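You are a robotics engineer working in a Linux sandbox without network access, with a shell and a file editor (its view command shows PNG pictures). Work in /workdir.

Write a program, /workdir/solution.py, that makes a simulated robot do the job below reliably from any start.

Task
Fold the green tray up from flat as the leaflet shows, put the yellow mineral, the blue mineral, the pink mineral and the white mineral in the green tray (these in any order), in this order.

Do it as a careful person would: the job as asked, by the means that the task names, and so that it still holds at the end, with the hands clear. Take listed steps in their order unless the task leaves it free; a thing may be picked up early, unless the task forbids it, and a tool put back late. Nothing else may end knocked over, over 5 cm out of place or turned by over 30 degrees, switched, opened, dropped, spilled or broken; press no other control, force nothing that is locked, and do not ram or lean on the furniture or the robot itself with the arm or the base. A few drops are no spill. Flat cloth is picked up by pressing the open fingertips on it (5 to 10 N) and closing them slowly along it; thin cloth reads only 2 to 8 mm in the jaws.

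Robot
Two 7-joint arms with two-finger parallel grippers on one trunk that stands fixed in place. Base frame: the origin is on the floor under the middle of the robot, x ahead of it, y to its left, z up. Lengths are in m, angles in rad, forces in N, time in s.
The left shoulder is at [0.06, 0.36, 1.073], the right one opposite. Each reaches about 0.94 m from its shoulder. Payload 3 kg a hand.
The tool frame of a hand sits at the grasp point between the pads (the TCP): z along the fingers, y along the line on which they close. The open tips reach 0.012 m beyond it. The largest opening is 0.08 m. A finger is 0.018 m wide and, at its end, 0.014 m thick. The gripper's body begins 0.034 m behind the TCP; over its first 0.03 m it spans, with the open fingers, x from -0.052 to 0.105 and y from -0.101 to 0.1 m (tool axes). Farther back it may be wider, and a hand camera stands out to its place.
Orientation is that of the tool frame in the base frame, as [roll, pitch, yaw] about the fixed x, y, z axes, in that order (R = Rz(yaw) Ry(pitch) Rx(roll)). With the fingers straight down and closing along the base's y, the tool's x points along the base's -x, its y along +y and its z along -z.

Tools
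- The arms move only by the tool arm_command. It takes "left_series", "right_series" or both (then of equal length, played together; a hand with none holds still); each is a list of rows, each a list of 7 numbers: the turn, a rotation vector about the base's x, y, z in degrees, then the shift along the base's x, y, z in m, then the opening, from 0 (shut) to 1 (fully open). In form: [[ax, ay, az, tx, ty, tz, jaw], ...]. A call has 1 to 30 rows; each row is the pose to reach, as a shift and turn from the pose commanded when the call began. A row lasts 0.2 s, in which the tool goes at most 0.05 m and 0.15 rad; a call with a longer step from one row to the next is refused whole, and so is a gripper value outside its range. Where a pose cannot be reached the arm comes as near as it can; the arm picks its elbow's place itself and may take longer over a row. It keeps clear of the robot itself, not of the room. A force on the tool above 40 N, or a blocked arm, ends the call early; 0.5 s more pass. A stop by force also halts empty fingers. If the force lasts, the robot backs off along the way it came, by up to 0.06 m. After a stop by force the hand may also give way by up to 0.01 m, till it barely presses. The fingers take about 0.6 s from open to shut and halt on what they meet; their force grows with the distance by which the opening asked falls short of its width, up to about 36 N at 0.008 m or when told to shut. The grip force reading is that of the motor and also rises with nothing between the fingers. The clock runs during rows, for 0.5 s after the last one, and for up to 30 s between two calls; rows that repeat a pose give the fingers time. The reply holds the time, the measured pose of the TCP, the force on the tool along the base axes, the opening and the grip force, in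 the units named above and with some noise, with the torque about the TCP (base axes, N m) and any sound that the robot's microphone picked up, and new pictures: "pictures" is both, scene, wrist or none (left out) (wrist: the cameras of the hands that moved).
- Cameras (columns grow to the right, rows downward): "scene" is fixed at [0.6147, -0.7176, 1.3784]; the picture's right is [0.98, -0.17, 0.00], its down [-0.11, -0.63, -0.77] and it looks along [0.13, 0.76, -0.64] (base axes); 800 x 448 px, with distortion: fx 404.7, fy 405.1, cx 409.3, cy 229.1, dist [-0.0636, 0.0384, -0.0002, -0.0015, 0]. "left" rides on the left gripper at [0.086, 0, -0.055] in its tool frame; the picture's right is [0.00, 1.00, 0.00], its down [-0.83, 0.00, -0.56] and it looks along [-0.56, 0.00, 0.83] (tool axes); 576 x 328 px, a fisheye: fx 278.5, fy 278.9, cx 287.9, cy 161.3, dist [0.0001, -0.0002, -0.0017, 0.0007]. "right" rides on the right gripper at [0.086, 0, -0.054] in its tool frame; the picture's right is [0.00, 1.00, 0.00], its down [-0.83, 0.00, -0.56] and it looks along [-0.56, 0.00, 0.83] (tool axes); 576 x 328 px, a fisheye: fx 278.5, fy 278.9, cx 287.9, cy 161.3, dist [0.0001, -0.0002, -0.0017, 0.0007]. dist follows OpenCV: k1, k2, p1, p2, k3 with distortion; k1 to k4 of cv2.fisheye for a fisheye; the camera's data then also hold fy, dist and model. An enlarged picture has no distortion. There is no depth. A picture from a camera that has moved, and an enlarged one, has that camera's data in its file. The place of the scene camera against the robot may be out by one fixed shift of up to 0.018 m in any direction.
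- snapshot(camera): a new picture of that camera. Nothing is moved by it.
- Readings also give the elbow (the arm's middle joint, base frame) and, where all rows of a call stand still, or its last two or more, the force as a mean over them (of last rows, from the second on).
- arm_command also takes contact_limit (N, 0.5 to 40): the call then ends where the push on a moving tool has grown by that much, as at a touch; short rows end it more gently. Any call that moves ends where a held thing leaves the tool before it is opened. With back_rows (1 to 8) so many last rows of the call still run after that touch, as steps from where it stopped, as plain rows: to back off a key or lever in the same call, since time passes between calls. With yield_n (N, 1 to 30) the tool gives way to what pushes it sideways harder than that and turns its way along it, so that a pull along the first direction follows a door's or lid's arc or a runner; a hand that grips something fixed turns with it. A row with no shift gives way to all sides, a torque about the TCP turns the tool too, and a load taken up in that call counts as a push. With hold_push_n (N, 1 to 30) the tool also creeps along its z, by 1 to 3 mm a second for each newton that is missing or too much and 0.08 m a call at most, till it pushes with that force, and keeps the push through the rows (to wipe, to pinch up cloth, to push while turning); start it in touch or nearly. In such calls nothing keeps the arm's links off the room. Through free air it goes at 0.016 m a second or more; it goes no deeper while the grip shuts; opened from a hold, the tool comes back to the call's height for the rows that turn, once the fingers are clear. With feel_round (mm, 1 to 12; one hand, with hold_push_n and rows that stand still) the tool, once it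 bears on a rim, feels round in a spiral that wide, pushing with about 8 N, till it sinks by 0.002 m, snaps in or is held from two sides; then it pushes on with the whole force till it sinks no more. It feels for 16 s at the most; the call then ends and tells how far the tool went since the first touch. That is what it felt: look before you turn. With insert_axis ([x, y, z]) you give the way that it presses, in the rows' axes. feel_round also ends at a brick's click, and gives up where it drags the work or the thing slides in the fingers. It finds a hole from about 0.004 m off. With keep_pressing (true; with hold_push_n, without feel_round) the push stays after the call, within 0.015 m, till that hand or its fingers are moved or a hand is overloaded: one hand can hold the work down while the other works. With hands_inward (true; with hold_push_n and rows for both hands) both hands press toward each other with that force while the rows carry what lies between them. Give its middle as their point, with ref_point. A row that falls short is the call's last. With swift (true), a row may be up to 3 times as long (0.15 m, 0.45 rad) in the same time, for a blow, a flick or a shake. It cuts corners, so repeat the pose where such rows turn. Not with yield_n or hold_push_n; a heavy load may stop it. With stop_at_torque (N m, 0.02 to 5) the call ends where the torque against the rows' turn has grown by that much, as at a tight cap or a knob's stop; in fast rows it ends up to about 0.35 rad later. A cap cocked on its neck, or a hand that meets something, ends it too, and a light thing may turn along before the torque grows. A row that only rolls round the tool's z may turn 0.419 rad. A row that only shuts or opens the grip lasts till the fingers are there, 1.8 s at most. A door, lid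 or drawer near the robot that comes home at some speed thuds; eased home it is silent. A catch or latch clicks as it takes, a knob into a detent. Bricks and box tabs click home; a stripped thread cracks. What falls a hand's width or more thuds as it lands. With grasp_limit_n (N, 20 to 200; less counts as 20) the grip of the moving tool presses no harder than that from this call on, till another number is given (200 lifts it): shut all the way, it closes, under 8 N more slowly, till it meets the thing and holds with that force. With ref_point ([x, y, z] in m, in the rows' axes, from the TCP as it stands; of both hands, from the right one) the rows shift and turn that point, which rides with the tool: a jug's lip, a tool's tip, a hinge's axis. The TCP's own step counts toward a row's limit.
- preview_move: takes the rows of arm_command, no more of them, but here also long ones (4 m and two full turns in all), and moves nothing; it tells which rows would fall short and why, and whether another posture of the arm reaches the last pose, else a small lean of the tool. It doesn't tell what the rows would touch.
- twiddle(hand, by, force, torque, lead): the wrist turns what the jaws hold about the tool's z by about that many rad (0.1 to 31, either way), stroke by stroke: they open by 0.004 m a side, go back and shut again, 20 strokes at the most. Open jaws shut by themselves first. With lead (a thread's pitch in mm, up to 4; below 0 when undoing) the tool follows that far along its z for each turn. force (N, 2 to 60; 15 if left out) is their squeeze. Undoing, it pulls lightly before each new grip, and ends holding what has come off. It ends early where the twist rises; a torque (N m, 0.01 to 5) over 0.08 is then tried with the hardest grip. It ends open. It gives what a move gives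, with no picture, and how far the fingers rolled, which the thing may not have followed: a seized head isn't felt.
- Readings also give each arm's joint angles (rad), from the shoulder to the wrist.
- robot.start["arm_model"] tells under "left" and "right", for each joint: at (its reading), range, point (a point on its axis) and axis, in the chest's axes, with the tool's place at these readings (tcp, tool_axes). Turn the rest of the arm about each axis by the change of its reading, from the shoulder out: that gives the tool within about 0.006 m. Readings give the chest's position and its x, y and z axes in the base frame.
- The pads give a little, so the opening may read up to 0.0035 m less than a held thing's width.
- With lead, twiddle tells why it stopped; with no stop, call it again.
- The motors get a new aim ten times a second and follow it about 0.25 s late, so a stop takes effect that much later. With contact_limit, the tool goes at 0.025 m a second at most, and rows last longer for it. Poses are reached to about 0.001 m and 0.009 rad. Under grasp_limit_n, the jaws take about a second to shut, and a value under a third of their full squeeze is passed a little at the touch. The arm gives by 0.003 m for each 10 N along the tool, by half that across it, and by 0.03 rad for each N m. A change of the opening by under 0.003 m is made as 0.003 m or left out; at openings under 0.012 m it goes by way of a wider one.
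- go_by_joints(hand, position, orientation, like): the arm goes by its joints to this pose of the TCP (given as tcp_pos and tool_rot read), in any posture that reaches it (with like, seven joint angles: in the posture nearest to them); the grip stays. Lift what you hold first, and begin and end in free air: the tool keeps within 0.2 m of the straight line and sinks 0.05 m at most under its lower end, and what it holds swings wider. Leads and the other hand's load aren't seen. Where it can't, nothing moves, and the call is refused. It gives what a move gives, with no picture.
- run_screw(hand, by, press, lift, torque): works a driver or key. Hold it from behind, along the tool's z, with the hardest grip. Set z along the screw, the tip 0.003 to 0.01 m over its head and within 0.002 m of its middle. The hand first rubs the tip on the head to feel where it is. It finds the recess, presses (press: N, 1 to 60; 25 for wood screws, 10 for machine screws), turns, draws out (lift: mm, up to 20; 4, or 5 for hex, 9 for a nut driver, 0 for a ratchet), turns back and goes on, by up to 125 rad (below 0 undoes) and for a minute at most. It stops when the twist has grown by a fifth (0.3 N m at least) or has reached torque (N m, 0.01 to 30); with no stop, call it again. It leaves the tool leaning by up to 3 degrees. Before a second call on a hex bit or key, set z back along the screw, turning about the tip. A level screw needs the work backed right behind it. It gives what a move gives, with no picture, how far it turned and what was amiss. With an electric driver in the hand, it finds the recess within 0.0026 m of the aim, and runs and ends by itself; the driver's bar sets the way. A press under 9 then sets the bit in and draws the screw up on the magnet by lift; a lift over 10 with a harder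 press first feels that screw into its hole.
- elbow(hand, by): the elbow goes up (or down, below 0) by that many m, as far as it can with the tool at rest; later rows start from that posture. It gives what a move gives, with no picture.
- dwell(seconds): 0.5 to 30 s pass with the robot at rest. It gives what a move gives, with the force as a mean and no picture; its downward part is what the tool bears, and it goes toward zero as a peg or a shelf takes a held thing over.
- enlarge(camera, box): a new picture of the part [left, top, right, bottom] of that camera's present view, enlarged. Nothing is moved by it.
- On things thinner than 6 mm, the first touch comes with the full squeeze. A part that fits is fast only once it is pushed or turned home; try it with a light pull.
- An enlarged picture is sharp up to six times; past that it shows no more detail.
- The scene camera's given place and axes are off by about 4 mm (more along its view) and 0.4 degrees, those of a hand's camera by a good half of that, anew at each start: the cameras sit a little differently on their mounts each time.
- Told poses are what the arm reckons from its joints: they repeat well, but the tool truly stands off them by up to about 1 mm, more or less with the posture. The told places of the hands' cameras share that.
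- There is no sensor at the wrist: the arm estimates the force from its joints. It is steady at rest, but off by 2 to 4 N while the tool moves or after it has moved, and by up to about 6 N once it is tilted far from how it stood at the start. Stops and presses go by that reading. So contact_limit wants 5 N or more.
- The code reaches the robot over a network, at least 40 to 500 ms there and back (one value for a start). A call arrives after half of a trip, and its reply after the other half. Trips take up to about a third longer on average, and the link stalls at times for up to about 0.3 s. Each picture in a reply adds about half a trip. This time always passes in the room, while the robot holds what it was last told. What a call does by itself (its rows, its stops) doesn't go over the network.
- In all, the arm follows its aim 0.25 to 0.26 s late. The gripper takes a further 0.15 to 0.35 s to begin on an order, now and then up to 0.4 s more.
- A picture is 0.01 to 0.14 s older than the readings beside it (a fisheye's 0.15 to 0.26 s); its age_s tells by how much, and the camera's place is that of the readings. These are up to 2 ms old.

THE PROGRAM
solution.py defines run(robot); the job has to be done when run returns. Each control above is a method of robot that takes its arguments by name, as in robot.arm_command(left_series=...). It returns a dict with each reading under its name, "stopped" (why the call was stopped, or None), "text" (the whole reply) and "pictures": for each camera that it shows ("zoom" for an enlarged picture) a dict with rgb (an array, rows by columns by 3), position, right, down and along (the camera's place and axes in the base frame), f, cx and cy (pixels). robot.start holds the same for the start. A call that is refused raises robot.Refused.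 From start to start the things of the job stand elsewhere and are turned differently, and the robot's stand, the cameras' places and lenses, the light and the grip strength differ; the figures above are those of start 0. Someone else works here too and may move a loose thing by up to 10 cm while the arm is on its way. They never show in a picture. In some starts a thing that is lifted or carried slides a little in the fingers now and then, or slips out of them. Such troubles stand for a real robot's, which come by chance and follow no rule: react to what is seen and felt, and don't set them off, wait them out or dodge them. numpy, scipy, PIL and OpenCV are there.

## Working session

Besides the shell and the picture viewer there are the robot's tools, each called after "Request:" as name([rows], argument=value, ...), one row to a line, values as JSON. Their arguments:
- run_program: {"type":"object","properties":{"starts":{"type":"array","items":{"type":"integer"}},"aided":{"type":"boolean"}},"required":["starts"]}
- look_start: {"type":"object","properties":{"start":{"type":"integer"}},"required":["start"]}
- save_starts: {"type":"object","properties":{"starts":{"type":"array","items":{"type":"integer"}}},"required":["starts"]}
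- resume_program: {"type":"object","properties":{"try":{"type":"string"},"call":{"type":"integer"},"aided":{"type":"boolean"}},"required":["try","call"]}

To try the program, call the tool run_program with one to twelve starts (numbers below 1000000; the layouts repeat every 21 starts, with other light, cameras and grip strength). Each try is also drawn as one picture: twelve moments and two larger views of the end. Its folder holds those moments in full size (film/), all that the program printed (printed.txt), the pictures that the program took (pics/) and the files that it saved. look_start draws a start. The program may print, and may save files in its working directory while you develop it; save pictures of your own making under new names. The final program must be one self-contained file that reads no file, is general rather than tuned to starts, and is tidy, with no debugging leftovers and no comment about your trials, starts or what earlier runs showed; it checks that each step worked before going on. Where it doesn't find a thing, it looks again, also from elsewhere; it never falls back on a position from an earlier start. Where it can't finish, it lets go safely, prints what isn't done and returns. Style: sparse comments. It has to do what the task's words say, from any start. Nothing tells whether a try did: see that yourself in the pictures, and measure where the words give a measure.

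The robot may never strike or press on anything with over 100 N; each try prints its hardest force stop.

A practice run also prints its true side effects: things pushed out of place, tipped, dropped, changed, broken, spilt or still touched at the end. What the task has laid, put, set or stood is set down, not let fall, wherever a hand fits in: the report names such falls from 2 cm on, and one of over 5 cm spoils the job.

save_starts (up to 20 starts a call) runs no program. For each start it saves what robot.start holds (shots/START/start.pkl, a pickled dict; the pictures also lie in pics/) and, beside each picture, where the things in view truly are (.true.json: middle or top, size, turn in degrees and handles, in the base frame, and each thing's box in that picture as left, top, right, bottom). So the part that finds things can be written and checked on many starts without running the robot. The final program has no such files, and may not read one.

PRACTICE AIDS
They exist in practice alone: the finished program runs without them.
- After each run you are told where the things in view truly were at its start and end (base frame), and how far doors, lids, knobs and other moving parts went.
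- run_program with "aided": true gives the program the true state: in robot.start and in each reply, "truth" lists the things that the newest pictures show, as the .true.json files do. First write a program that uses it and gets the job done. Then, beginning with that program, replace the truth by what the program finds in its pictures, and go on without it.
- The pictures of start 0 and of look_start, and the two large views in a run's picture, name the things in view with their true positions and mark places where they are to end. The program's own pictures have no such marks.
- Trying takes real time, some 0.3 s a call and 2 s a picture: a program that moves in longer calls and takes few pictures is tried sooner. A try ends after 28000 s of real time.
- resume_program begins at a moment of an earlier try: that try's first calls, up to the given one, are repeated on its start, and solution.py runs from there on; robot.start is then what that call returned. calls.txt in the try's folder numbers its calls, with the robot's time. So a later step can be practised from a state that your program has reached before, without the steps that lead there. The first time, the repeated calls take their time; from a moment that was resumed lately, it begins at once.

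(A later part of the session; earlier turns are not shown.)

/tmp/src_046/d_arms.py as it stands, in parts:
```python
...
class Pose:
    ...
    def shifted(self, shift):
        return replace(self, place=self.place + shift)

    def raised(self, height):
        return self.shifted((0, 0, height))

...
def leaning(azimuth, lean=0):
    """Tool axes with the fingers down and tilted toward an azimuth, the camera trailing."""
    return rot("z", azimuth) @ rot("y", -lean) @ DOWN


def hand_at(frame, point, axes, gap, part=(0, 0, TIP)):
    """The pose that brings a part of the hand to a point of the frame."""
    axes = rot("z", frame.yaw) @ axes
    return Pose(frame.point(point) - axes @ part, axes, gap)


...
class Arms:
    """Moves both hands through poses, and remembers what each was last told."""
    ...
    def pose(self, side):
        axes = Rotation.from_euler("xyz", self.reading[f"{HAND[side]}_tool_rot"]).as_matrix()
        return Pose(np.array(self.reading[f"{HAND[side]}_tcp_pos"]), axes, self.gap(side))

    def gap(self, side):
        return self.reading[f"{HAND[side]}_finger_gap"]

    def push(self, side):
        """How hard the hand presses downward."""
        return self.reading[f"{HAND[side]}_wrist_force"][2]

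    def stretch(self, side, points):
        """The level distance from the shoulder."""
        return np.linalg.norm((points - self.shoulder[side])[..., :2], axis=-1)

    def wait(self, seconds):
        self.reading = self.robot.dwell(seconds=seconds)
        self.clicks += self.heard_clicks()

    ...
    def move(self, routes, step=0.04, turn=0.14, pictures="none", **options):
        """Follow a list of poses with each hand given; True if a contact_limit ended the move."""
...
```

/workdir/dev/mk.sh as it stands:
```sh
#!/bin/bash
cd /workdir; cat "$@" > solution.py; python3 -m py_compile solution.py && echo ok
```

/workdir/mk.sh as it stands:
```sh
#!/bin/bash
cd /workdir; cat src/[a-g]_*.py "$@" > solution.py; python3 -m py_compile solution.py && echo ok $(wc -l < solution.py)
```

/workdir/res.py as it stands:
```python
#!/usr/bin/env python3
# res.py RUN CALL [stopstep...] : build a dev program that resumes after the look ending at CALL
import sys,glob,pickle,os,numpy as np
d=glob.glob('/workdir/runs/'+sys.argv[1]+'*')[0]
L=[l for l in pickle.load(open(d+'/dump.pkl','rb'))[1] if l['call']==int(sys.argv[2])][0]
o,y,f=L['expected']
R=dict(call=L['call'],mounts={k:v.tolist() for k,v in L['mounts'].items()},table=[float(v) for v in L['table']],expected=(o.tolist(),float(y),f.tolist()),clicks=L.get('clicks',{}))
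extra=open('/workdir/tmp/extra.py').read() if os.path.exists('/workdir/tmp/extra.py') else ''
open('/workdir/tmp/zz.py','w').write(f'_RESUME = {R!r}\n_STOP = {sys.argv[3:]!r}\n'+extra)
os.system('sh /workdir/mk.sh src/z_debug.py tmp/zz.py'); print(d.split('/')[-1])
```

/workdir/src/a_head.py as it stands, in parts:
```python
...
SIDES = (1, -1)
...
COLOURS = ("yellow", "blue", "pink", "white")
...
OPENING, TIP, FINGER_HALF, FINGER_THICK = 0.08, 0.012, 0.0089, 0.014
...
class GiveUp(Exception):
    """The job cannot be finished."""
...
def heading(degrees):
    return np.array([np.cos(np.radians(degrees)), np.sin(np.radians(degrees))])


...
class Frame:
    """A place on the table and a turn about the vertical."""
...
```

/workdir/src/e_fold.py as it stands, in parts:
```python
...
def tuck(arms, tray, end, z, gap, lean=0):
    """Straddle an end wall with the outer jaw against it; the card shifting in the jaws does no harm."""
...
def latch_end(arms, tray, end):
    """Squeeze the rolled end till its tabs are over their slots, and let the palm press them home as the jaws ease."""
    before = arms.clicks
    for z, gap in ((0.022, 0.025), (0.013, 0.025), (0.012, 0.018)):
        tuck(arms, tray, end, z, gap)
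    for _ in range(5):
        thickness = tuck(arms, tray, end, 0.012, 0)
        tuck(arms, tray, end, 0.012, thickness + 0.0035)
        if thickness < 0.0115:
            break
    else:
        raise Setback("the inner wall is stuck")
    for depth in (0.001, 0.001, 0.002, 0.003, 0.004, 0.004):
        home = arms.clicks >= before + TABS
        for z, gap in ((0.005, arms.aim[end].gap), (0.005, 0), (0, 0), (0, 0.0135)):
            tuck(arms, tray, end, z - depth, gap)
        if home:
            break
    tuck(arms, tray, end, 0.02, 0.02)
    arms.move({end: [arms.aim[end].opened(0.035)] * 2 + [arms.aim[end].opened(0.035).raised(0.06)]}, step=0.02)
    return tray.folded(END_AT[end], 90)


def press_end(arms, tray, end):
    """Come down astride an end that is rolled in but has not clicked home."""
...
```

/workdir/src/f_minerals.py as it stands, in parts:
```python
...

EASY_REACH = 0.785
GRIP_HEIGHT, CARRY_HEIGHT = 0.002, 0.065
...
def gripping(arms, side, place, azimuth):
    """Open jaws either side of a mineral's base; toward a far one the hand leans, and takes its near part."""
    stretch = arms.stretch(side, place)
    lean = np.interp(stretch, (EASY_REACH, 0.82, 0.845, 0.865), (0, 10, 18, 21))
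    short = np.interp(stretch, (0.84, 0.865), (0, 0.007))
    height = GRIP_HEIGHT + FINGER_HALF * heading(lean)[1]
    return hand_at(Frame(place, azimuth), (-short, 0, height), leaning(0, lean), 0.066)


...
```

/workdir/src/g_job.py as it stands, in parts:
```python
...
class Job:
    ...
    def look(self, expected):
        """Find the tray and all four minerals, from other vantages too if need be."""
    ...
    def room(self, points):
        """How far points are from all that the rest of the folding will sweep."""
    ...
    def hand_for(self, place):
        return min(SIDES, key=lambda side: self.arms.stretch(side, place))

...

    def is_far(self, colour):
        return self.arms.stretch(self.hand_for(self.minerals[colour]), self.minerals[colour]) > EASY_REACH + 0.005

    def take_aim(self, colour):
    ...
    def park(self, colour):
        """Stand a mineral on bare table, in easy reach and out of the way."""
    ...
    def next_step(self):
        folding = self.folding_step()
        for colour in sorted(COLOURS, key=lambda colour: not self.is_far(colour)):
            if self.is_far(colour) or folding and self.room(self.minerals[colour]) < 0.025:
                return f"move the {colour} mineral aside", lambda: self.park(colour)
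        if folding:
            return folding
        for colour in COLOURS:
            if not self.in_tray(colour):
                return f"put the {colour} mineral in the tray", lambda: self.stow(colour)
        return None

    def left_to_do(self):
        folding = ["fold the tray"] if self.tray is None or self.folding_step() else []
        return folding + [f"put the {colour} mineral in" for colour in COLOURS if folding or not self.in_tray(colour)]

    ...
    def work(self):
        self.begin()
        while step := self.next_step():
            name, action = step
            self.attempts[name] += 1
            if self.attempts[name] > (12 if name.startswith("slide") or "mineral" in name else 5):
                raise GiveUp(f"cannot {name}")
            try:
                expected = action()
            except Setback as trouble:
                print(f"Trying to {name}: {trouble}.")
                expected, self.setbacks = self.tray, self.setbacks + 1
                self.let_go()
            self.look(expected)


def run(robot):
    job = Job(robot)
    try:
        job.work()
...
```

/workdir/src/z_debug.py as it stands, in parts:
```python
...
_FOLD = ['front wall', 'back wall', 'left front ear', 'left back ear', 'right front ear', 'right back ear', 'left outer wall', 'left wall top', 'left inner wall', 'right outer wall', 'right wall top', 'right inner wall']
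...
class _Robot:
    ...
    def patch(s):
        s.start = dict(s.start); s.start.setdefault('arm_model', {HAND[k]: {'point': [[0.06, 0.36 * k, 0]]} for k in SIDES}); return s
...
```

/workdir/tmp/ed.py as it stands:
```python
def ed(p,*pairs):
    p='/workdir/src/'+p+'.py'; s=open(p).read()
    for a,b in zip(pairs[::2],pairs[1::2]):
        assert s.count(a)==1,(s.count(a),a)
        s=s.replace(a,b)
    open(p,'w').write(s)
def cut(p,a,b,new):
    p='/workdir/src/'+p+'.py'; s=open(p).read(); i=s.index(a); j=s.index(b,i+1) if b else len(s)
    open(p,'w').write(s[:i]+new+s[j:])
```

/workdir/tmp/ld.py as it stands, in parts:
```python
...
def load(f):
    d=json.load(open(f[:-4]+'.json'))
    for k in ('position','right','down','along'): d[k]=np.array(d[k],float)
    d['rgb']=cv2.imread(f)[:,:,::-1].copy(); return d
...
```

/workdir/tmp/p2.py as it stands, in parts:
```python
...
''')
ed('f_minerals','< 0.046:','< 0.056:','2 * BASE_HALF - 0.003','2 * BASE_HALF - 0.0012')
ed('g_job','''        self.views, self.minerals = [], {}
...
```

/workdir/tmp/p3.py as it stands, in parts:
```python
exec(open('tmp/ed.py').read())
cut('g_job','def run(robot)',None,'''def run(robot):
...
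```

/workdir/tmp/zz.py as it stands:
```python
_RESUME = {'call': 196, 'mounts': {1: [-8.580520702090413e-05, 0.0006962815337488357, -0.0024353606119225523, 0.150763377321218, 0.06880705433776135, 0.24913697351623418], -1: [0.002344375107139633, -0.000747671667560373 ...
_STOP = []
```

```bash
cd /workdir && grep -E '^STEP|^ +err' runs/064_start20/log.txt | cut -c1-82
```

```text
     err -0.7,-1.3,0.4 true   -   -  90  90  92  87  90  80  99   0  -0  -0  y(0.7
STEP crease the right end after call 198 {1: 2}
     err 0.4,0.1,0.3 true   -   -  90  90  92  87  90  80  99  36   2   1  y(0.710
STEP roll the right end in after call 214 {1: 2}
     err 0.4,-1.0,0.7 true   -   -  90  90  90  90  90  80  99  89  87  92  y(0.71
STEP put the yellow mineral in the tray after call 247 {1: 2, -1: 2}
     err 0.6,0.2,0.5 true   -   -  90  90  90  90  90  80  99  89  87  92  y(0.648
STEP put the blue mineral in the tray after call 260 {1: 2, -1: 2}
     err 0.4,-1.7,0.6 true   -   -  90  90  90  90  90  81  98  89  87  92  y(0.64
STEP put the pink mineral in the tray after call 273 {1: 2, -1: 2}
     err 0.6,-0.3,0.4 true   -   -  90  90  90  90  90  81  98  89  87  92  y(0.64
STEP put the white mineral in the tray after call 286 {1: 2, -1: 2}
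     err 0.7,-0.9,0.4 true   -   -  90  90  90  90  90  81  98  89  87  92  y(0.64
STEP done after call 299 {1: 2, -1: 2}
```

```bash
cd /workdir && ./res.py 063_start20 164 "crease the right"
```

```text
ok 1360
063_start20
```

Request:
resume_program(try="063_start20", call=164, aided=true)

```text
start 20: the program ran to its end; ended at 571 s after 39 calls; force stops 0; side effects: none; picture: runs/065_start20/film.png
truly, at the start (base frame, m): green tray middle [0.718, -0.018, 0.741], turned -102.0 degrees; yellow mineral middle [0.649, 0.192, 0.758], turned -116.0 degrees; green tray inside top [0.722, -0.018, 0.743], turned -102.0 degrees; blue mineral middle [0.758, 0.265, 0.759], turned -98.0 degrees; pink mineral middle [0.577, -0.224, 0.759], turned -97.0 degrees; white mineral middle [0.67, -0.286, 0.759], turned -112.0 degrees; green tray left front ear middle [0.659, 0.114, 0.741], turned to 0.0 degrees (shut 90.0, open 0.0); green tray right inner wall middle [0.682, -0.186, 0.742], turned to 0.0 degrees (shut 90.0, open 0.0); green tray right wall top middle [0.688, -0.159, 0.742], turned to 0.0 degrees (shut 90.0, open 0.0); green tray right front ear middle [0.611, -0.115, 0.741], turned to 0.0 degrees (shut 90.0, open 0.0); green tray right outer wall middle [0.694, -0.133, 0.742], turned to 0.0 degrees (shut 90.0, open 0.0); green tray front wall middle [0.634, 0.0, 0.741], turned to -0.0 degrees (shut 90.0, open 0.0); green tray right back ear middle [0.776, -0.149, 0.741], turned to 0.0 degrees (shut 90.0, open 0.0); green tray left inner wall middle [0.753, 0.15, 0.742], turned to 0.0 degrees (shut 90.0, open 0.0); green tray left wall top middle [0.748, 0.124, 0.742], turned to 0.0 degrees (shut 90.0, open 0.0); green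 tray left outer wall middle [0.742, 0.097, 0.741], turned to 0.0 degrees (shut 90.0, open 0.0)
truly, at the end (base frame, m): green tray middle [0.619, -0.046, 0.741], turned -89.0 degrees; yellow mineral middle [0.709, 0.333, 0.758], turned -90.0 degrees; green tray inside top [0.623, -0.046, 0.743], turned -89.0 degrees; blue mineral middle [0.758, 0.265, 0.759], turned -98.0 degrees; pink mineral middle [0.719, -0.356, 0.759], turned -89.0 degrees; white mineral middle [0.774, -0.292, 0.759], turned -89.0 degrees; green tray left wall top middle [0.617, 0.045, 0.79], turned to 82.2 degrees (shut 90.0, open 0.0); green tray right front ear middle [0.585, -0.135, 0.765], turned to 92.4 degrees (shut 90.0, open 0.0); green tray right back ear middle [0.656, -0.136, 0.765], turned to 86.9 degrees (shut 90.0, open 0.0); green tray right inner wall middle [0.622, -0.217, 0.742], turned to -0.0 degrees (shut 90.0, open 0.0); green tray right wall top middle [0.621, -0.191, 0.742], turned to -0.0 degrees (shut 90.0, open 0.0); green tray left outer wall middle [0.617, 0.048, 0.766], turned to 89.4 degrees (shut 90.0, open 0.0); green tray left inner wall middle [0.618, 0.041, 0.767], turned to 96.9 degrees (shut 90.0, open 0.0); green tray right outer wall middle [0.621, -0.163, 0.742], turned to 0.0 degrees (shut 90.0, open 0.0); green tray front wall middle [0.557, -0.047, 0.766], turned to 88.0 degrees (shut 90.0, open 0.0); green tray back wall middle [0.681, -0.045, 0.766], turned to 88.0 degrees (shut 90.0, open 0.0)
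truly, parts that move: green tray left front ear turns from 90 (shut) to 0 (open) degrees: 0 at the start, -14.9 to 157.2 on the way, 89.5 at the end; green tray right inner wall turns from 90 (shut) to 0 (open) degrees: 0 at the start, 0 to 0 on the way, -0 at the end; green tray right wall top turns from 90 (shut) to 0 (open) degrees: 0 at the start, 0 to 0 on the way, -0 at the end; green tray right front ear turns from 90 (shut) to 0 (open) degrees: 0 at the start, -14.9 to 158.1 on the way, 92.4 at the end; green tray right outer wall turns from 90 (shut) to 0 (open) degrees: 0 at the start, 0 to 2.5 on the way, 0 at the end; green tray front wall turns from 90 (shut) to 0 (open) degrees: -0 at the start, -0.3 to 141.6 on the way, 88 at the end; green tray right back ear turns from 90 (shut) to 0 (open) degrees: 0 at the start, -18.7 to 148.5 on the way, 86.9 at the end; green tray left inner wall turns from 90 (shut) to 0 (open) degrees: 0 at the start, 0 to 110.8 on the way, 96.9 at the end
Stopped: debug stop. Not done: fold the tray, put the yellow mineral in, put the blue mineral in, put the pink mineral in, put the white mineral in.
```

```bash
cd /workdir && show(){ awk '/STEP roll the left/{f=1} /STEP crease the right/{f=0} f' $1/log.txt | grep '#' | tail -$2 | sed -E 's/arm_c //; s/\| +(\S+ +){6}/| /; s/ +\S+ +\S+ +\S+ @/ @/' | cut -c1-110; }; show runs/065_start20 20; echo; show runs/054_start16 18
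```

```text
    #183 t=534 L5 z=14.5 F=0,-1,2 g=24.6 | 89  79  79 @0.618,-0.043,1 t0 
    #184 t=536 L3 z=12.7 F=-1,-1,-1 g=16.8 | 89  75  95 @0.617,-0.045,1 t0 
    #185 t=537 L3 z=12.8 F=0,-1,-1 g=9.4 | 90  69 111 @0.618,-0.044,1 t0 
    #186 t=539 L3 z=12.8 F=0,-1,-1 g=12.9 | 90  69 106 @0.618,-0.044,1 t0 
    #187 t=541 L4 z=7.0 F=0,-0,4 g=12.9 | 90  71 105 @0.618,-0.043,1 t0 
    #188 t=543 L3 z=7.1 F=-3,-1,5 g=9.4 | 90  69 111 @0.619,-0.044,1 t0 
    #189 t=544 L4 z=7.0 F=-3,2,15 g=9.4 | 90  69 111 @0.619,-0.044,1 t0 
    #190 t=545 L3 z=6.8 F=-5,3,17 g=13.3 | 91  69 109 @0.619,-0.045,1 t0 
    #191 t=547 L4 z=7.1 F=-1,0,6 g=13.3 | 90  70 108 @0.619,-0.045,1 t0 
    #192 t=548 L3 z=7.0 F=0,-2,5 g=9.4 | 90  70 110 @0.619,-0.045,1 t0 
    #193 t=550 L4 z=6.9 F=-2,0,13 g=9.4 | 90  71 110 @0.619,-0.045,1 t0 
    #194 t=551 L3 z=5.8 F=-2,1,11 g=13.3 | 90  80  99 @0.619,-0.045,1 t0 heard: click, click
    #195 t=552 L3 z=5.8 F=1,0,4 g=13.3 | 90  80  99 @0.619,-0.045,1 t0 
    #196 t=553 L3 z=6.0 F=1,-1,5 g=9.4 | 90  81 100 @0.618,-0.045,1 t0 
    #197 t=555 L4 z=6.0 F=-3,2,17 g=9.4 | 90  81 100 @0.618,-0.045,1 t0 
    #198 t=556 L3 z=5.5 F=-2,-0,14 g=13.3 | 91  82  97 @0.619,-0.046,1 t0 
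    #199 t=558 L8 z=20.0 F=-0,-1,-2 g=20.3 | 89  82  97 @0.619,-0.046,1 t0 
    #200 t=560 L5 z=80.8 F=-0,-1,-2 g=35.5 | 89  82  97 @0.619,-0.046,1 t0 
    #201 t=563 L13 z=218.6 F=-1,0,-2 g=80.0 R13 z=218.9 F=-1,-0,-1 g=78.0 | 89  82  97 @0.619,-0.046,1 t0 
    #202 t=567 L14 z=303.2 F=0,-0,-1 g=80.0 R14 z=303.5 F=-1,-0,-2 g=78.0 | 89  82  97 @0.619,-0.046,1 t0 

    #180 t=542 L4 z=6.8 F=-4,4,15 g=9.2 | 90  70 110 @0.615,-0.040,1 t0 
    #181 t=544 L3 z=6.6 F=-5,5,15 g=13.3 | 90  69 109 @0.615,-0.040,1 t0 
    #182 t=545 L4 z=6.7 F=-0,2,5 g=13.3 | 90  70 108 @0.615,-0.040,1 t0 
    #183 t=546 L3 z=6.7 F=0,1,5 g=9.2 | 90  70 110 @0.615,-0.040,1 t0 
    #184 t=548 L4 z=6.7 F=-4,2,15 g=9.2 | 90  70 110 @0.615,-0.040,1 t0 
    #185 t=549 L3 z=6.4 F=-5,3,15 g=13.4 | 91  69 106 @0.615,-0.040,1 t0 
    #186 t=551 L3 z=6.4 F=-1,2,7 g=13.6 | 91  69 106 @0.615,-0.040,1 t0 
    #187 t=552 L3 z=6.7 F=-0,-1,7 g=9.2 | 90  70 110 @0.615,-0.040,1 t0 
    #188 t=554 L4 z=6.7 F=-6,4,17 g=9.2 | 90  70 110 @0.615,-0.040,1 t0 
    #189 t=555 L3 z=4.4 F=-4,1,15 g=13.3 | 90  90  91 @0.615,-0.040,1 t0 heard: click, click
    #190 t=556 L3 z=4.7 F=-1,1,6 g=13.3 | 90  90  91 @0.615,-0.040,1 t0 
    #191 t=558 L3 z=4.5 F=-1,-1,6 g=9.4 | 90  90  91 @0.615,-0.040,1 t0 
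    #192 t=559 L4 z=4.5 F=-4,2,18 g=9.4 | 90  90  91 @0.615,-0.040,1 t0 
    #193 t=560 L3 z=4.5 F=-5,3,17 g=13.3 | 91  90  90 @0.616,-0.040,1 t0 
    #194 t=563 L8 z=20.7 F=-1,0,1 g=19.4 | 89  89  91 @0.615,-0.041,1 t0 
    #195 t=565 L5 z=80.8 F=-1,1,-2 g=35.4 | 89  89  91 @0.615,-0.041,1 t0 
    #196 t=568 L13 z=218.6 F=1,-3,-1 g=80.1 R13 z=219.0 F=2,-1,-0 g=79.6 | 89  89  91 @0.615,-0.041,1 t0 
    #197 t=572 L14 z=303.4 F=-0,-0,0 g=80.1 R14 z=303.1 F=2,0,1 g=79.6 | 89  89  91 @0.615,-0.041,1 t0 
```

```bash
cd /workdir && cat > tmp/x1.py <<'EOF'
def run(robot):
    r = _Robot(robot).patch(); arms = Arms(r); p = arms.pose(1)
    def show(tag):
        print(tag, 'z=%.1f' % (arms.pose(1).place[2] * 1e3 - 752), 'F=%.0f' % arms.push(1), 'g=%.1f' % (arms.gap(1) * 1e3), ' '.join('%.0f' % _TR[n]['now'] for n in _FOLD[6:9] if n in _TR), arms.clicks)
    arms.move({1: [p.raised(0.001)] * 3}, pictures='scene'); show('start')
    for d in (0.004, 0.006, 0.008, 0.010):
        arms.move({1: [p.raised(-d)] * 4}, step=0.004); show('push %.0f' % (d * 1e3))
        arms.wait(2); show('  wait')
    arms.move({1: [p.raised(0.01)] * 4}, step=0.004); show('up')
    arms.wait(10); show('  wait')
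EOF
sh mk.sh src/z_debug.py tmp/x1.py
```

```text
ok 1368
```

Request:
resume_program(try="065_start20", call=196, aided=true)

```text
start 20: the program crashed; ended at 553 s after 0 calls; force stops 0; side effects: sp tray left side is still touched; sp tray left inner is still touched; picture: runs/066_start20/film.png
truly, at the start (base frame, m): green tray middle [0.718, -0.018, 0.741], turned -102.0 degrees; yellow mineral middle [0.649, 0.192, 0.758], turned -116.0 degrees; green tray inside top [0.722, -0.018, 0.743], turned -102.0 degrees; blue mineral middle [0.758, 0.265, 0.759], turned -98.0 degrees; pink mineral middle [0.577, -0.224, 0.759], turned -97.0 degrees; white mineral middle [0.67, -0.286, 0.759], turned -112.0 degrees; green tray left front ear middle [0.659, 0.114, 0.741], turned to 0.0 degrees (shut 90.0, open 0.0); green tray right inner wall middle [0.682, -0.186, 0.742], turned to 0.0 degrees (shut 90.0, open 0.0); green tray right wall top middle [0.688, -0.159, 0.742], turned to 0.0 degrees (shut 90.0, open 0.0); green tray right front ear middle [0.611, -0.115, 0.741], turned to 0.0 degrees (shut 90.0, open 0.0); green tray right outer wall middle [0.694, -0.133, 0.742], turned to 0.0 degrees (shut 90.0, open 0.0); green tray front wall middle [0.634, 0.0, 0.741], turned to -0.0 degrees (shut 90.0, open 0.0); green tray right back ear middle [0.776, -0.149, 0.741], turned to 0.0 degrees (shut 90.0, open 0.0); green tray left inner wall middle [0.753, 0.15, 0.742], turned to 0.0 degrees (shut 90.0, open 0.0); green tray left wall top middle [0.748, 0.124, 0.742], turned to 0.0 degrees (shut 90.0, open 0.0); green tray left outer wall middle [0.742, 0.097, 0.741], turned to 0.0 degrees (shut 90.0, open 0.0)
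truly, at the end (base frame, m): green tray middle [0.618, -0.045, 0.742], turned -89.0 degrees; yellow mineral middle [0.709, 0.333, 0.758], turned -90.0 degrees; green tray inside top [0.622, -0.045, 0.743], turned -89.0 degrees; blue mineral middle [0.758, 0.265, 0.759], turned -98.0 degrees; pink mineral middle [0.719, -0.356, 0.759], turned -89.0 degrees; white mineral middle [0.774, -0.292, 0.759], turned -89.0 degrees; green tray left outer wall middle [0.617, 0.048, 0.766], turned to 89.7 degrees (shut 90.0, open 0.0); green tray left inner wall middle [0.617, 0.042, 0.767], turned to 99.7 degrees (shut 90.0, open 0.0); green tray left wall top middle [0.617, 0.045, 0.79], turned to 80.8 degrees (shut 90.0, open 0.0); green tray left front ear middle [0.582, 0.044, 0.765], turned to 89.5 degrees (shut 90.0, open 0.0); green tray left back ear middle [0.653, 0.045, 0.765], turned to 89.5 degrees (shut 90.0, open 0.0); green tray front wall middle [0.556, -0.046, 0.766], turned to 87.9 degrees (shut 90.0, open 0.0); green tray back wall middle [0.68, -0.045, 0.766], turned to 88.0 degrees (shut 90.0, open 0.0); green tray right front ear middle [0.584, -0.134, 0.765], turned to 92.4 degrees (shut 90.0, open 0.0); green tray right back ear middle [0.655, -0.136, 0.765], turned to 86.9 degrees (shut 90.0, open 0.0); green tray right wall top middle [0.62, -0.19, 0.742], turned to -0.0 degrees (shut 90.0, open 0.0)
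truly, parts that move: green tray left front ear turns from 90 (shut) to 0 (open) degrees: 0 at the start, 0 to 117.7 on the way, 89.5 at the end; green tray right inner wall turns from 90 (shut) to 0 (open) degrees: 0 at the start, 0 to 0 on the way, -0 at the end; green tray right wall top turns from 90 (shut) to 0 (open) degrees: 0 at the start, 0 to 0 on the way, -0 at the end; green tray right front ear turns from 90 (shut) to 0 (open) degrees: 0 at the start, 0 to 93.1 on the way, 92.4 at the end; green tray right outer wall turns from 90 (shut) to 0 (open) degrees: 0 at the start, 0 to 0 on the way, 0 at the end; green tray front wall turns from 90 (shut) to 0 (open) degrees: -0 at the start, -0 to 87.9 on the way, 87.9 at the end; green tray right back ear turns from 90 (shut) to 0 (open) degrees: 0 at the start, 0 to 87.6 on the way, 86.9 at the end; green tray left inner wall turns from 90 (shut) to 0 (open) degrees: 0 at the start, 0 to 110.8 on the way, 99.7 at the end
Traceback (most recent call last):
  File "solution.py", line 1363, in run
    arms.move({1: [p.raised(0.001)] * 3}, pictures='scene'); show('start')
    ~~~~~~~~~^^^^^^^^^^^^^^^^^^^^^^^^^^^^^^^^^^^^^^^^^^^^^^
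  File "solution.py", line 583, in move
    rows = list(self.rows(routes, step, turn))
  File "solution.py", line 1307, in _rows2
    if j.tray is not None: _POSES.append((_STEP[0], j.tray.origin, j.tray.yaw, {k: (p.place, p.axes, p.gap) for k, p in row.items()}))
       ^^^^^^
AttributeError: 'NoneType' object has no attribute 'tray'
```

```bash
cd /workdir && sed -n '192,199p' runs/065_start20/calls.txt | cut -c1-200
```

```text
192 548.0 s arm_command
193 549.5 s arm_command
194 550.7 s arm_command
195 551.9 s arm_command
196 553.2 s arm_command
197 554.6 s arm_command
198 555.9 s arm_command
199 558.1 s arm_command
```

```bash
cd /workdir && sed -i 's/arms = Arms(r); p = arms.pose(1)/arms = Job(r).arms; p = arms.pose(1).opened(0.0135)/; s/(0.004, 0.006, 0.008, 0.010)/(0.004, 0.006, 0.008)/' tmp/x1.py && sh mk.sh src/z_debug.py tmp/x1.py
```

```text
ok 1368
```

Request:
resume_program(try="065_start20", call=196, aided=true)

```text
start 20: the program ran to its end; ended at 580 s after 9 calls; force stops 0; side effects: none; picture: runs/067_start20/film.png
truly, at the start (base frame, m): green tray middle [0.718, -0.018, 0.741], turned -102.0 degrees; yellow mineral middle [0.649, 0.192, 0.758], turned -116.0 degrees; green tray inside top [0.722, -0.018, 0.743], turned -102.0 degrees; blue mineral middle [0.758, 0.265, 0.759], turned -98.0 degrees; pink mineral middle [0.577, -0.224, 0.759], turned -97.0 degrees; white mineral middle [0.67, -0.286, 0.759], turned -112.0 degrees; green tray left front ear middle [0.659, 0.114, 0.741], turned to 0.0 degrees (shut 90.0, open 0.0); green tray right inner wall middle [0.682, -0.186, 0.742], turned to 0.0 degrees (shut 90.0, open 0.0); green tray right wall top middle [0.688, -0.159, 0.742], turned to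 0.0 degrees (shut 90.0, open 0.0); green tray right front ear middle [0.611, -0.115, 0.741], turned to 0.0 degrees (shut 90.0, open 0.0); green tray right outer wall middle [0.694, -0.133, 0.742], turned to 0.0 degrees (shut 90.0, open 0.0); green tray front wall middle [0.634, 0.0, 0.741], turned to -0.0 degrees (shut 90.0, open 0.0); green tray right back ear middle [0.776, -0.149, 0.741], turned to 0.0 degrees (shut 90.0, open 0.0); green tray left inner wall middle [0.753, 0.15, 0.742], turned to 0.0 degrees (shut 90.0, open 0.0); green tray left wall top middle [0.748, 0.124, 0.742], turned to 0.0 degrees (shut 90.0, open 0.0); green tray left outer wall middle [0.742, 0.097, 0.741], turned to 0.0 degrees (shut 90.0, open 0.0)
truly, at the end (base frame, m): green tray middle [0.619, -0.044, 0.741], turned -89.0 degrees; yellow mineral middle [0.709, 0.333, 0.758], turned -90.0 degrees; green tray inside top [0.623, -0.044, 0.743], turned -89.0 degrees; blue mineral middle [0.758, 0.265, 0.759], turned -98.0 degrees; pink mineral middle [0.719, -0.356, 0.759], turned -89.0 degrees; white mineral middle [0.774, -0.292, 0.759], turned -89.0 degrees; green tray left outer wall middle [0.617, 0.049, 0.766], turned to 89.4 degrees (shut 90.0, open 0.0); green tray left inner wall middle [0.617, 0.042, 0.766], turned to 91.1 degrees (shut 90.0, open 0.0); green tray left wall top middle [0.617, 0.046, 0.79], turned to 88.1 degrees (shut 90.0, open 0.0); green tray left front ear middle [0.582, 0.045, 0.765], turned to 89.5 degrees (shut 90.0, open 0.0); green tray left back ear middle [0.653, 0.046, 0.765], turned to 89.5 degrees (shut 90.0, open 0.0); green tray front wall middle [0.556, -0.045, 0.766], turned to 88.0 degrees (shut 90.0, open 0.0); green tray back wall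 middle [0.681, -0.043, 0.766], turned to 88.0 degrees (shut 90.0, open 0.0); green tray right front ear middle [0.585, -0.134, 0.765], turned to 92.4 degrees (shut 90.0, open 0.0); green tray right back ear middle [0.655, -0.135, 0.765], turned to 86.9 degrees (shut 90.0, open 0.0); green tray right wall top middle [0.621, -0.189, 0.742], turned to -0.0 degrees (shut 90.0, open 0.0)
truly, parts that move: green tray left front ear turns from 90 (shut) to 0 (open) degrees: 0 at the start, 0 to 90 on the way, 89.5 at the end; green tray right inner wall turns from 90 (shut) to 0 (open) degrees: 0 at the start, 0 to 0 on the way, 0 at the end; green tray right wall top turns from 90 (shut) to 0 (open) degrees: 0 at the start, 0 to 0 on the way, -0 at the end; green tray right front ear turns from 90 (shut) to 0 (open) degrees: 0 at the start, 0 to 92.4 on the way, 92.4 at the end; green tray right outer wall turns from 90 (shut) to 0 (open) degrees: 0 at the start, 0 to 0 on the way, 0 at the end; green tray front wall turns from 90 (shut) to 0 (open) degrees: -0 at the start, -0 to 88 on the way, 88 at the end; green tray right back ear turns from 90 (shut) to 0 (open) degrees: 0 at the start, 0 to 86.9 on the way, 86.9 at the end; green tray left inner wall turns from 90 (shut) to 0 (open) degrees: 0 at the start, 0 to 99.7 on the way, 91.1 at the end
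start z=6.0 F=5 g=13.3 89 80 99 0
push 4 z=5.8 F=11 g=13.3 90 80 99 0
  wait z=5.8 F=12 g=13.3 90 80 99 0
push 6 z=5.6 F=15 g=13.3 90 82 97 0
  wait z=5.5 F=15 g=13.3 90 82 97 0
push 8 z=5.0 F=19 g=13.3 90 89 92 0
  wait z=5.0 F=19 g=13.3 90 89 92 0
up z=13.0 F=-1 g=13.3 89 88 91 0
  wait z=13.0 F=-1 g=13.3 89 88 91 0
```

```bash
cd /workdir && python3 - <<'EOF'
import pickle,glob,json,numpy as np
for s in range(21):
    T={}
    for f in glob.glob(f'/workdir/shots/{s}/pics/*.true.json'):
        d=json.load(open(f))
        for t in (d if isinstance(d,list) else d.get('things',[])): T[t['name']]=t
    o=[]
    for c in ('yellow','blue','pink','white'):
        t=T.get(c+' mineral')
        if t:
            p=np.array(t.get('centre') or t.get('middle'))[:2]; r=min(np.hypot(p[0]-.06,p[1]-k*.36) for k in (1,-1))
            if r>0.77: o.append('%s %.3f'%(c,r))
    if o: print(s,o,end='; ')
EOF
echo; grep -l -E "not got its base|not where it was seen|came down on" runs/05[0145]*/printed.txt runs/063*/printed.txt | xargs grep -H -E "not got its base|not where it was seen|came down on" | cut -c6-110; grep -A9 'STEP move the blue' runs/046_start5/log.txt | cut -c1-60 | head -12
```

```text
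2 ['blue 0.815']; 5 ['blue 0.865']; 6 ['white 0.804']; 9 ['white 0.796']; 11 ['white 0.850']; 15 ['white 0.779']; 18 ['white 0.789']; 19 ['white 0.859']; 
050_start3/printed.txt:Trying to move the yellow mineral aside: the jaws have not got its base.
050_start6/printed.txt:Trying to put the pink mineral in the tray: the jaws have not got its base.
051_start0/printed.txt:Trying to move the yellow mineral aside: the jaws have not got its base.
051_start10/printed.txt:Trying to put the white mineral in the tray: the jaws have not got its base.
051_start12/printed.txt:Trying to move the yellow mineral aside: the jaws have not got its base.
051_start14/printed.txt:Trying to move the pink mineral aside: the jaws have not got its base.
055_start17/printed.txt:Trying to move the pink mineral aside: it is not where it was seen.
055_start17/printed.txt:Trying to put the pink mineral in the tray: it is not where it was seen.
055_start9/printed.txt:Trying to put the blue mineral in the tray: the jaws have not got its base.
063_start22/printed.txt:Trying to put the white mineral in the tray: the jaws have not got its base.
063_start26/printed.txt:Trying to move the blue mineral aside: the jaws have not got its base.
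STEP move the blue mineral aside after call 13 {}
    #14 t=47 arm_c R5 z=302.5 F=0,2,-2 g=80.0 |   0   -   0 
    #15 t=50 arm_c L11 z=90.6 F=-1,-1,-0 g=80.0 |   0   0   
AIM blue 1 [0.8907 0.1222 0.7405] 3 2.0 [-1.3 -0.8] -2.0
    #16 t=52 arm_c L3 z=57.5 F=-1,-0,1 g=66.0 |   0   0   0 
    #17 t=56 arm_c L11 z=5.8 F=0,-1,0 g=66.0 |   0   0   0  
    #18 t=57 arm_c L3 z=6.0 F=0,-0,0 g=37.4 |   0   0   0   
    #19 t=59 arm_c L2 z=23.0 F=1,0,-0 g=37.3 |   0   0   0  
    #20 t=61 arm_c L7 z=23.3 F=-0,-0,-1 g=37.3 |   0   0   0
    #21 t=63 arm_c L4 z=5.8 F=-0,-1,2 g=37.3 |   0   0   0  
```

```bash
cd /workdir && cat > tmp/p4.py <<'EOF'
exec(open('tmp/ed.py').read())
ed('e_fold','''        if home:
            break
''','''        if home:
            break
    # The tabs click a little before they are right down.
    for depth in (0.004, 0.006, 0.008, 0.01):
        tuck(arms, tray, end, -depth, 0.0135)
        if arms.push(end) > 22:
            break
''')
ed('f_minerals','EASY_REACH = 0.785','EASY_REACH, FULL_REACH = 0.785, 0.895',
   'np.interp(stretch, (0.84, 0.865), (0, 0.007))','np.interp(stretch, (0.84, 0.865, 0.88), (0, 0.007, 0.022))')
ed('g_job','''    def is_far(self, colour):
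        return self.arms.stretch(self.hand_for(self.minerals[colour]), self.minerals[colour]) > EASY_REACH + 0.005
''','''    def stretch(self, colour):
        return min(self.arms.stretch(side, self.minerals[colour]) for side in SIDES)
''','''        for colour in sorted(COLOURS, key=lambda colour: not self.is_far(colour)):
            if self.is_far(colour) or folding and self.room(self.minerals[colour]) < 0.025:
                return f"move the {colour} mineral aside", lambda: self.park(colour)
        if folding:
            return folding
        for colour in COLOURS:
''','''        in_reach = [colour for colour in COLOURS if self.stretch(colour) < FULL_REACH]
        far = [colour for colour in in_reach if self.stretch(colour) > EASY_REACH + 0.005]
        in_the_way = [colour for colour in in_reach if folding and self.room(self.minerals[colour]) < 0.025]
        for colour in far + in_the_way:
            return f"move the {colour} mineral aside", lambda: self.park(colour)
        if folding:
            return folding
        for colour in in_reach:
''','''            self.look(expected)


''','''            self.look(expected)
        if self.left_to_do():
            raise GiveUp("a mineral is out of reach")


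''')
EOF
python3 tmp/p4.py; cat > tmp/extra.py <<'EOF'
_g = gripping
def gripping(arms, side, place, azimuth):
    p = _g(arms, side, place, azimuth)
    return p.shifted(-0.015 * np.array([*heading(azimuth), 0])) if arms.stretch(side, place) > 0.84 else p
EOF
./res.py 063_start26 15 "move the yellow" "move the pink" slide; rm tmp/extra.py; grep -n 'STEP' runs/063_start32/log.txt | head -3
```

```text
ok 1373
063_start26
18:STEP move the white mineral aside after call 15 {}
33:STEP move the yellow mineral aside after call 27 {}
48:STEP move the blue mineral aside after call 39 {}
```

```bash
cd /workdir && cat > tmp/extra.py <<'EOF'
_g = gripping
def gripping(arms, side, place, azimuth):
    p = _g(arms, side, place, azimuth)
    if arms.stretch(side, place) < 0.84: return p
    return hand_at(Frame(place, azimuth), (-0.022, 0, GRIP_HEIGHT + FINGER_HALF * heading(21)[1]), leaning(0, 21), 0.066)
EOF
./res.py 063_start32 15 "move the yellow"; rm tmp/extra.py
```

```text
ok 1374
063_start32
```

Request:
resume_program(try="063_start32", call=15, aided=true)

```text
start 32: the program ran to its end; ended at 101 s after 24 calls; force stops 0; side effects: none; picture: runs/068_start32/film.png
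truly, at the start (base frame, m): green tray middle [0.728, -0.084, 0.741], turned -68.0 degrees; yellow mineral middle [0.592, 0.171, 0.758], turned -103.0 degrees; green tray inside top [0.732, -0.082, 0.743], turned -68.0 degrees; blue mineral middle [0.636, 0.266, 0.759], turned -121.0 degrees; pink mineral middle [0.609, -0.329, 0.759], turned -108.0 degrees; white mineral middle [0.909, -0.312, 0.759], turned -48.0 degrees; green tray left inner wall middle [0.663, 0.075, 0.741], turned to 0.0 degrees (shut 90.0, open 0.0); green tray left wall top middle [0.673, 0.05, 0.741], turned to 0.0 degrees (shut 90.0, open 0.0); green tray left outer wall middle [0.684, 0.025, 0.741], turned to 0.0 degrees (shut 90.0, open 0.0); green tray left back ear middle [0.762, 0.057, 0.741], turned to 0.0 degrees (shut 90.0, open 0.0); green tray left front ear middle [0.606, -0.008, 0.741], turned to 0.0 degrees (shut 90.0, open 0.0); green tray right front ear middle [0.695, -0.224, 0.741], turned to 0.0 degrees (shut 90.0, open 0.0); green tray front wall middle [0.649, -0.116, 0.741], turned to 0.0 degrees (shut 90.0, open 0.0); green tray back wall middle [0.808, -0.051, 0.741], turned to -0.0 degrees (shut 90.0, open 0.0); green tray right wall top middle [0.784, -0.218, 0.741], turned to 0.0 degrees (shut 90.0, open 0.0); green tray right outer wall middle [0.773, -0.192, 0.741], turned to 0.0 degrees (shut 90.0, open 0.0)
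truly, at the end (base frame, m): green tray middle [0.729, -0.083, 0.741], turned -68.0 degrees; yellow mineral middle [0.592, 0.171, 0.758], turned -103.0 degrees; green tray inside top [0.732, -0.082, 0.743], turned -68.0 degrees; blue mineral middle [0.636, 0.266, 0.759], turned -121.0 degrees; pink mineral middle [0.609, -0.329, 0.759], turned -108.0 degrees; white mineral middle [0.801, -0.327, 0.759], turned -2.0 degrees; green tray right front ear middle [0.695, -0.224, 0.742], turned to 0.0 degrees (shut 90.0, open 0.0); green tray left inner wall middle [0.663, 0.075, 0.742], turned to -0.0 degrees (shut 90.0, open 0.0); green tray front wall middle [0.649, -0.116, 0.742], turned to 0.0 degrees (shut 90.0, open 0.0); green tray left wall top middle [0.673, 0.051, 0.742], turned to -0.0 degrees (shut 90.0, open 0.0); green tray left outer wall middle [0.684, 0.025, 0.742], turned to 0.0 degrees (shut 90.0, open 0.0); green tray left front ear middle [0.606, -0.008, 0.742], turned to 0.0 degrees (shut 90.0, open 0.0); green tray right outer wall middle [0.773, -0.192, 0.742], turned to 0.0 degrees (shut 90.0, open 0.0); green tray right wall top middle [0.784, -0.217, 0.742], turned to -0.0 degrees (shut 90.0, open 0.0); green tray right inner wall middle [0.794, -0.242, 0.742], turned to -0.0 degrees (shut 90.0, open 0.0); green tray left back ear middle [0.762, 0.057, 0.742], turned to 0.0 degrees (shut 90.0, open 0.0)
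truly, parts that move: green tray left inner wall turns from 90 (shut) to 0 (open) degrees: 0 at the start, 0 to 0 on the way, -0 at the end; green tray left wall top turns from 90 (shut) to 0 (open) degrees: 0 at the start, 0 to 0 on the way, -0 at the end; green tray left outer wall turns from 90 (shut) to 0 (open) degrees: 0 at the start, 0 to 0 on the way, 0 at the end; green tray left back ear turns from 90 (shut) to 0 (open) degrees: 0 at the start, 0 to 0 on the way, 0 at the end; green tray left front ear turns from 90 (shut) to 0 (open) degrees: 0 at the start, 0 to 0 on the way, 0 at the end; green tray right front ear turns from 90 (shut) to 0 (open) degrees: 0 at the start, 0 to 0 on the way, 0 at the end; green tray front wall turns from 90 (shut) to 0 (open) degrees: 0 at the start, 0 to 0 on the way, 0 at the end; green tray back wall turns from 90 (shut) to 0 (open) degrees: -0 at the start, -0 to -0 on the way, 0 at the end
Trying to move the white mineral aside: the jaws have not got its base.
Stopped: debug stop. Not done: fold the tray, put the yellow mineral in, put the blue mineral in, put the pink mineral in, put the white mineral in.
```

```bash
cd /workdir && tail -22 runs/068_start32/log.txt | sed -E 's/\|.*t0 /| /; s/est.* y\(/y(/; s/true.* y\(/y(/' | cut -c1-150
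```

```text
    #25 t=68 arm_c R5 z=60.4 F=1,0,-1 g=14.9 | 
    #26 t=72 arm_c L13 z=302.9 F=-1,3,-2 g=79.9 R13 z=302.6 F=-0,0,-0 g=79.9 | 
LOOK views=2 cpu=0.5 0.7281,-0.0825,22.3 est   0   0   0   0   0   0   0   0   0   0   0   0
     err -0.9,0.5,0.3 y(0.592,0.173|2 t0) b(0.634,0.265|2 t0) p(0.606,-0.325|5 t0) w(0.916,-0.307|8 t0)
STEP move the white mineral aside after call 26 {}
    #27 t=74 arm_c L5 z=303.3 F=-3,-1,-0 g=79.9 | 
    #28 t=78 arm_c R11 z=89.6 F=2,0,-1 g=79.9 | 
AIM white -1 [ 0.923  -0.3104  0.7404] -30 -24.0 [-1.  -0.4] 0.0
    #29 t=81 arm_c R7 z=55.9 F=-2,0,1 g=65.0 | 
    #30 t=84 arm_c R10 z=8.4 F=0,-1,0 g=65.0 | 
    #31 t=85 arm_c R1 z=4.8 F=0,-1,0 g=65.0 | 
    #32 t=87 arm_c R3 z=4.3 F=0,-1,1 g=36.9 | 
    #33 t=88 arm_c R2 z=21.7 F=-1,-0,-0 g=36.9 | 
    #34 t=90 arm_c R7 z=22.5 F=2,-1,-2 g=36.9 | 
    #35 t=92 arm_c R4 z=4.1 F=1,-1,1 g=36.9 | 
    #36 t=94 arm_c R3 z=4.0 F=1,-1,0 g=49.0 | 
    #37 t=95 arm_c R5 z=73.4 F=2,-2,-1 g=49.0 | 
    #38 t=98 arm_c L10 z=303.0 F=-2,1,1 g=79.9 R10 z=303.1 F=-2,-0,-0 g=79.9 | 
LOOK views=2 cpu=0.5 0.7291,-0.0832,22.5 est   0   0   0   0   0   0   0   0   0   0   0   0
     err 0.1,-0.2,0.5 y(0.592,0.171|0 t0) b(0.634,0.265|2 t0) p(0.608,-0.327|2 t0) w(0.798,-0.323|5 t0)
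STEP move the yellow mineral aside after call 38 {}
    #39 t=101 dwell | 
```

```bash
cd /workdir && for r in 063_start32 063_start49 063_start34; do awk '/STEP raise the front/{f=1} /STEP raise the back/{f=0} f' runs/$r/log.txt | grep '#' | head -8 | sed 's/arm_c //' | cut -c1-190; echo; done; grep -l 'above 40\|over 40\|40 N' runs/05[0145]*/log.txt | tr '\n' ' '
```

```text
    #103 t=283 L18 z=102.5 F=-1,-1,2 g=7.9 R18 z=133.7 F=-2,-2,1 g=56.0 |   
    #104 t=285 R3 z=65.1 F=-3,-0,-1 g=56.0 |   
    #105 t=288 R11 z=12.3 F=-2,-1,-1 g=56.0 |   
    #106 t=289 R4 z=4.2 F=-0,-2,3 g=56.0 |   stopped in row 4 (right hand): passed its limit at 40 N (the readings are from after the stop); the commanded pose is no
    #107 t=291 dwell |   
    #108 t=293 L3 z=102.5 F=-0,-1,1 g=22.9 |   
    #109 t=295 L5 z=156.9 F=-2,-0,0 g=22.9 |   
    #110 t=296 R3 z=4.3 F=-0,-2,-1 g=70.9 |   

    #72 t=202 L18 z=102.3 F=-1,-0,1 g=7.3 R18 z=135.1 F=-1,-1,1 g=56.0 |   
    #73 t=203 R3 z=64.9 F=0,-2,0 g=56.0 |   
    #74 t=206 R11 z=13.9 F=-0,-1,2 g=56.0 |   
    #75 t=208 R4 z=4.3 F=-6,-5,18 g=56.0 |   
    #76 t=209 L3 z=23.0 F=-2,2,0 g=7.3 (R 19) |   
    #77 t=212 L11 z=-27.1 F=-0,0,-1 g=7.3 (R 19) |   
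    #78 t=218 L30 z=14.8 F=-1,1,1 g=7.3 (R 18) |   
    #79 t=219 L1 z=10.5 F=-0,1,1 g=7.3 (R 18) |   

    #65 t=208 L18 z=102.8 F=1,1,2 g=7.7 R18 z=134.8 F=-1,-0,1 g=57.7 |   
    #66 t=209 R3 z=64.2 F=-0,0,0 g=57.7 |   
    #67 t=212 R11 z=13.0 F=-1,-0,1 g=57.7 |   
    #68 t=214 R4 z=4.2 F=-6,-5,18 g=57.7 |   
    #69 t=216 L4 z=22.1 F=0,0,1 g=7.7 (R 18) |   
    #70 t=219 L11 z=-28.2 F=2,3,2 g=7.7 (R 19) |   
    #71 t=226 L30 z=14.1 F=1,2,2 g=7.7 (R 17) |   
    #72 t=228 L1 z=9.3 F=1,1,3 g=7.7 (R 17) |   

runs/050_start3/log.txt runs/050_start6/log.txt runs/050_start7/log.txt runs/051_start0/log.txt runs/055_start4/log.txt 
```

```bash
cd /workdir && for r in 063_start49 050_start3 050_start6 050_start7 051_start0 055_start4; do echo $r; grep -B2 '40 N' runs/$r/log.txt | sed -E 's/arm_c //; s/\| [-0-9 ]+@/@/' | cut -c1-130; done; python3 - <<'EOF'
import pickle,numpy as np,re
np.set_printoptions(precision=2,suppress=True,linewidth=200)
for r in '063_start32 063_start49 050_start3 050_start6 050_start7 051_start0 055_start4'.split():
    J={j[0]:j for j in pickle.load(open(f'/workdir/runs/{r}/dump.pkl','rb'))[2]}
    for l in open(f'/workdir/runs/{r}/log.txt'):
        if '40 N' in l:
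            n=int(re.search(r'#(\d+)',l)[1]); print(r,n,np.array(J[n-1][2]),np.array(J[n][2])-J[n-1][2])
EOF
```

```text
063_start49
    #79 t=219 L1 z=10.5 F=-0,1,1 g=7.3 (R 18) |   
    #80 t=223 R14 z=4.4 F=-5,-5,16 g=56.0 |   
    #81 t=227 L21 z=29.1 F=-1,0,3 g=7.3 |   stopped in row 20 (right hand): passed its limit at 40 N (the readings are from after 
050_start3
    #90 t=237 L1 z=9.2 F=-0,2,2 g=8.1 (R 16) @0.582,-0.016,-49 t0 
    #91 t=241 R14 z=3.9 F=-6,-4,16 g=56.4 @0.582,-0.016,-49 t0 
    #92 t=245 L21 z=31.4 F=-2,2,-1 g=8.1 @0.603,-0.033,-46 t0 stopped in row 17 (right hand): passed its limit at 40 N (the readin
050_start6
    #79 t=235 L1 z=9.5 F=-1,-1,3 g=7.7 (R 15) @0.585,-0.016,-49 t0 
    #80 t=238 R14 z=3.8 F=-3,-2,13 g=55.8 @0.586,-0.016,-49 t0 
    #81 t=243 L21 z=27.9 F=-0,-3,4 g=7.7 @0.588,-0.018,-49 t0 stopped in row 20 (right hand): passed its limit at 40 N (the readin
050_start7
    #69 t=186 R3 z=65.0 F=-0,0,-0 g=57.6 @0.583,-0.020,-48 t0 
    #70 t=189 R11 z=12.6 F=0,0,1 g=57.6 @0.583,-0.020,-48 t0 
    #71 t=190 R4 z=4.9 F=1,0,0 g=54.7 @0.584,-0.019,-48 t0 stopped in row 4 (right hand): passed its limit at 40 N (the readings a
051_start0
    #87 t=241 L3 z=21.8 F=-1,-1,2 g=8.8 (R 16) @0.587,-0.018,-48 t0 
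    #88 t=243 L10 z=-27.7 F=-1,-1,2 g=8.8 (R 16) @0.587,-0.018,-48 t0 
    #89 t=246 L30 z=-18.7 F=-2,-0,3 g=8.8 @0.589,-0.020,-47 t0 stopped in row 8 (right hand): passed its limit at 40 N (the readin
055_start4
    #101 t=251 L4 z=21.4 F=0,0,-1 g=7.3 (R 18) @0.578,-0.013,-50 t0 
    #102 t=254 L10 z=-28.4 F=0,1,2 g=7.3 (R 18) @0.578,-0.013,-50 t0 
    #103 t=256 L30 z=-6.5 F=2,3,0 g=7.3 @0.580,-0.014,-50 t2 stopped in row 10 (right hand): passed its limit at 40 N (the reading
063_start32 106 [-0.36  1.17  1.01  1.79 -1.07  0.92 -1.21] [ 0.01  0.01 -0.01 -0.01 -0.01 -0.01  0.  ]
063_start49 81 [-0.4   1.2   1.02  1.77 -1.1   0.93 -1.22] [ 0. -0. -0.  0.  0.  0.  0.]
050_start3 92 [-0.39  1.18  1.    1.78 -1.07  0.91 -1.21] [ 0. -0. -0. -0.  0.  0.  0.]
050_start6 81 [-0.37  1.15  0.97  1.77 -1.04  0.89 -1.22] [ 0. -0. -0.  0.  0.  0.  0.]
050_start7 71 [-0.38  1.18  1.03  1.81 -1.1   0.92 -1.16] [ 0.    0.02 -0.   -0.01 -0.02  0.01  0.01]
051_start0 89 [-0.38  1.21  1.03  1.78 -1.13  0.94 -1.18] [ 0. -0.  0.  0.  0.  0. -0.]
055_start4 103 [-0.33  1.14  0.97  1.81 -1.06  0.87 -1.13] [ 0.   -0.01  0.    0.    0.    0.   -0.  ]
```

```bash
cd /workdir && sh mk.sh src/z_debug.py
```

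```text
ok 1367
```

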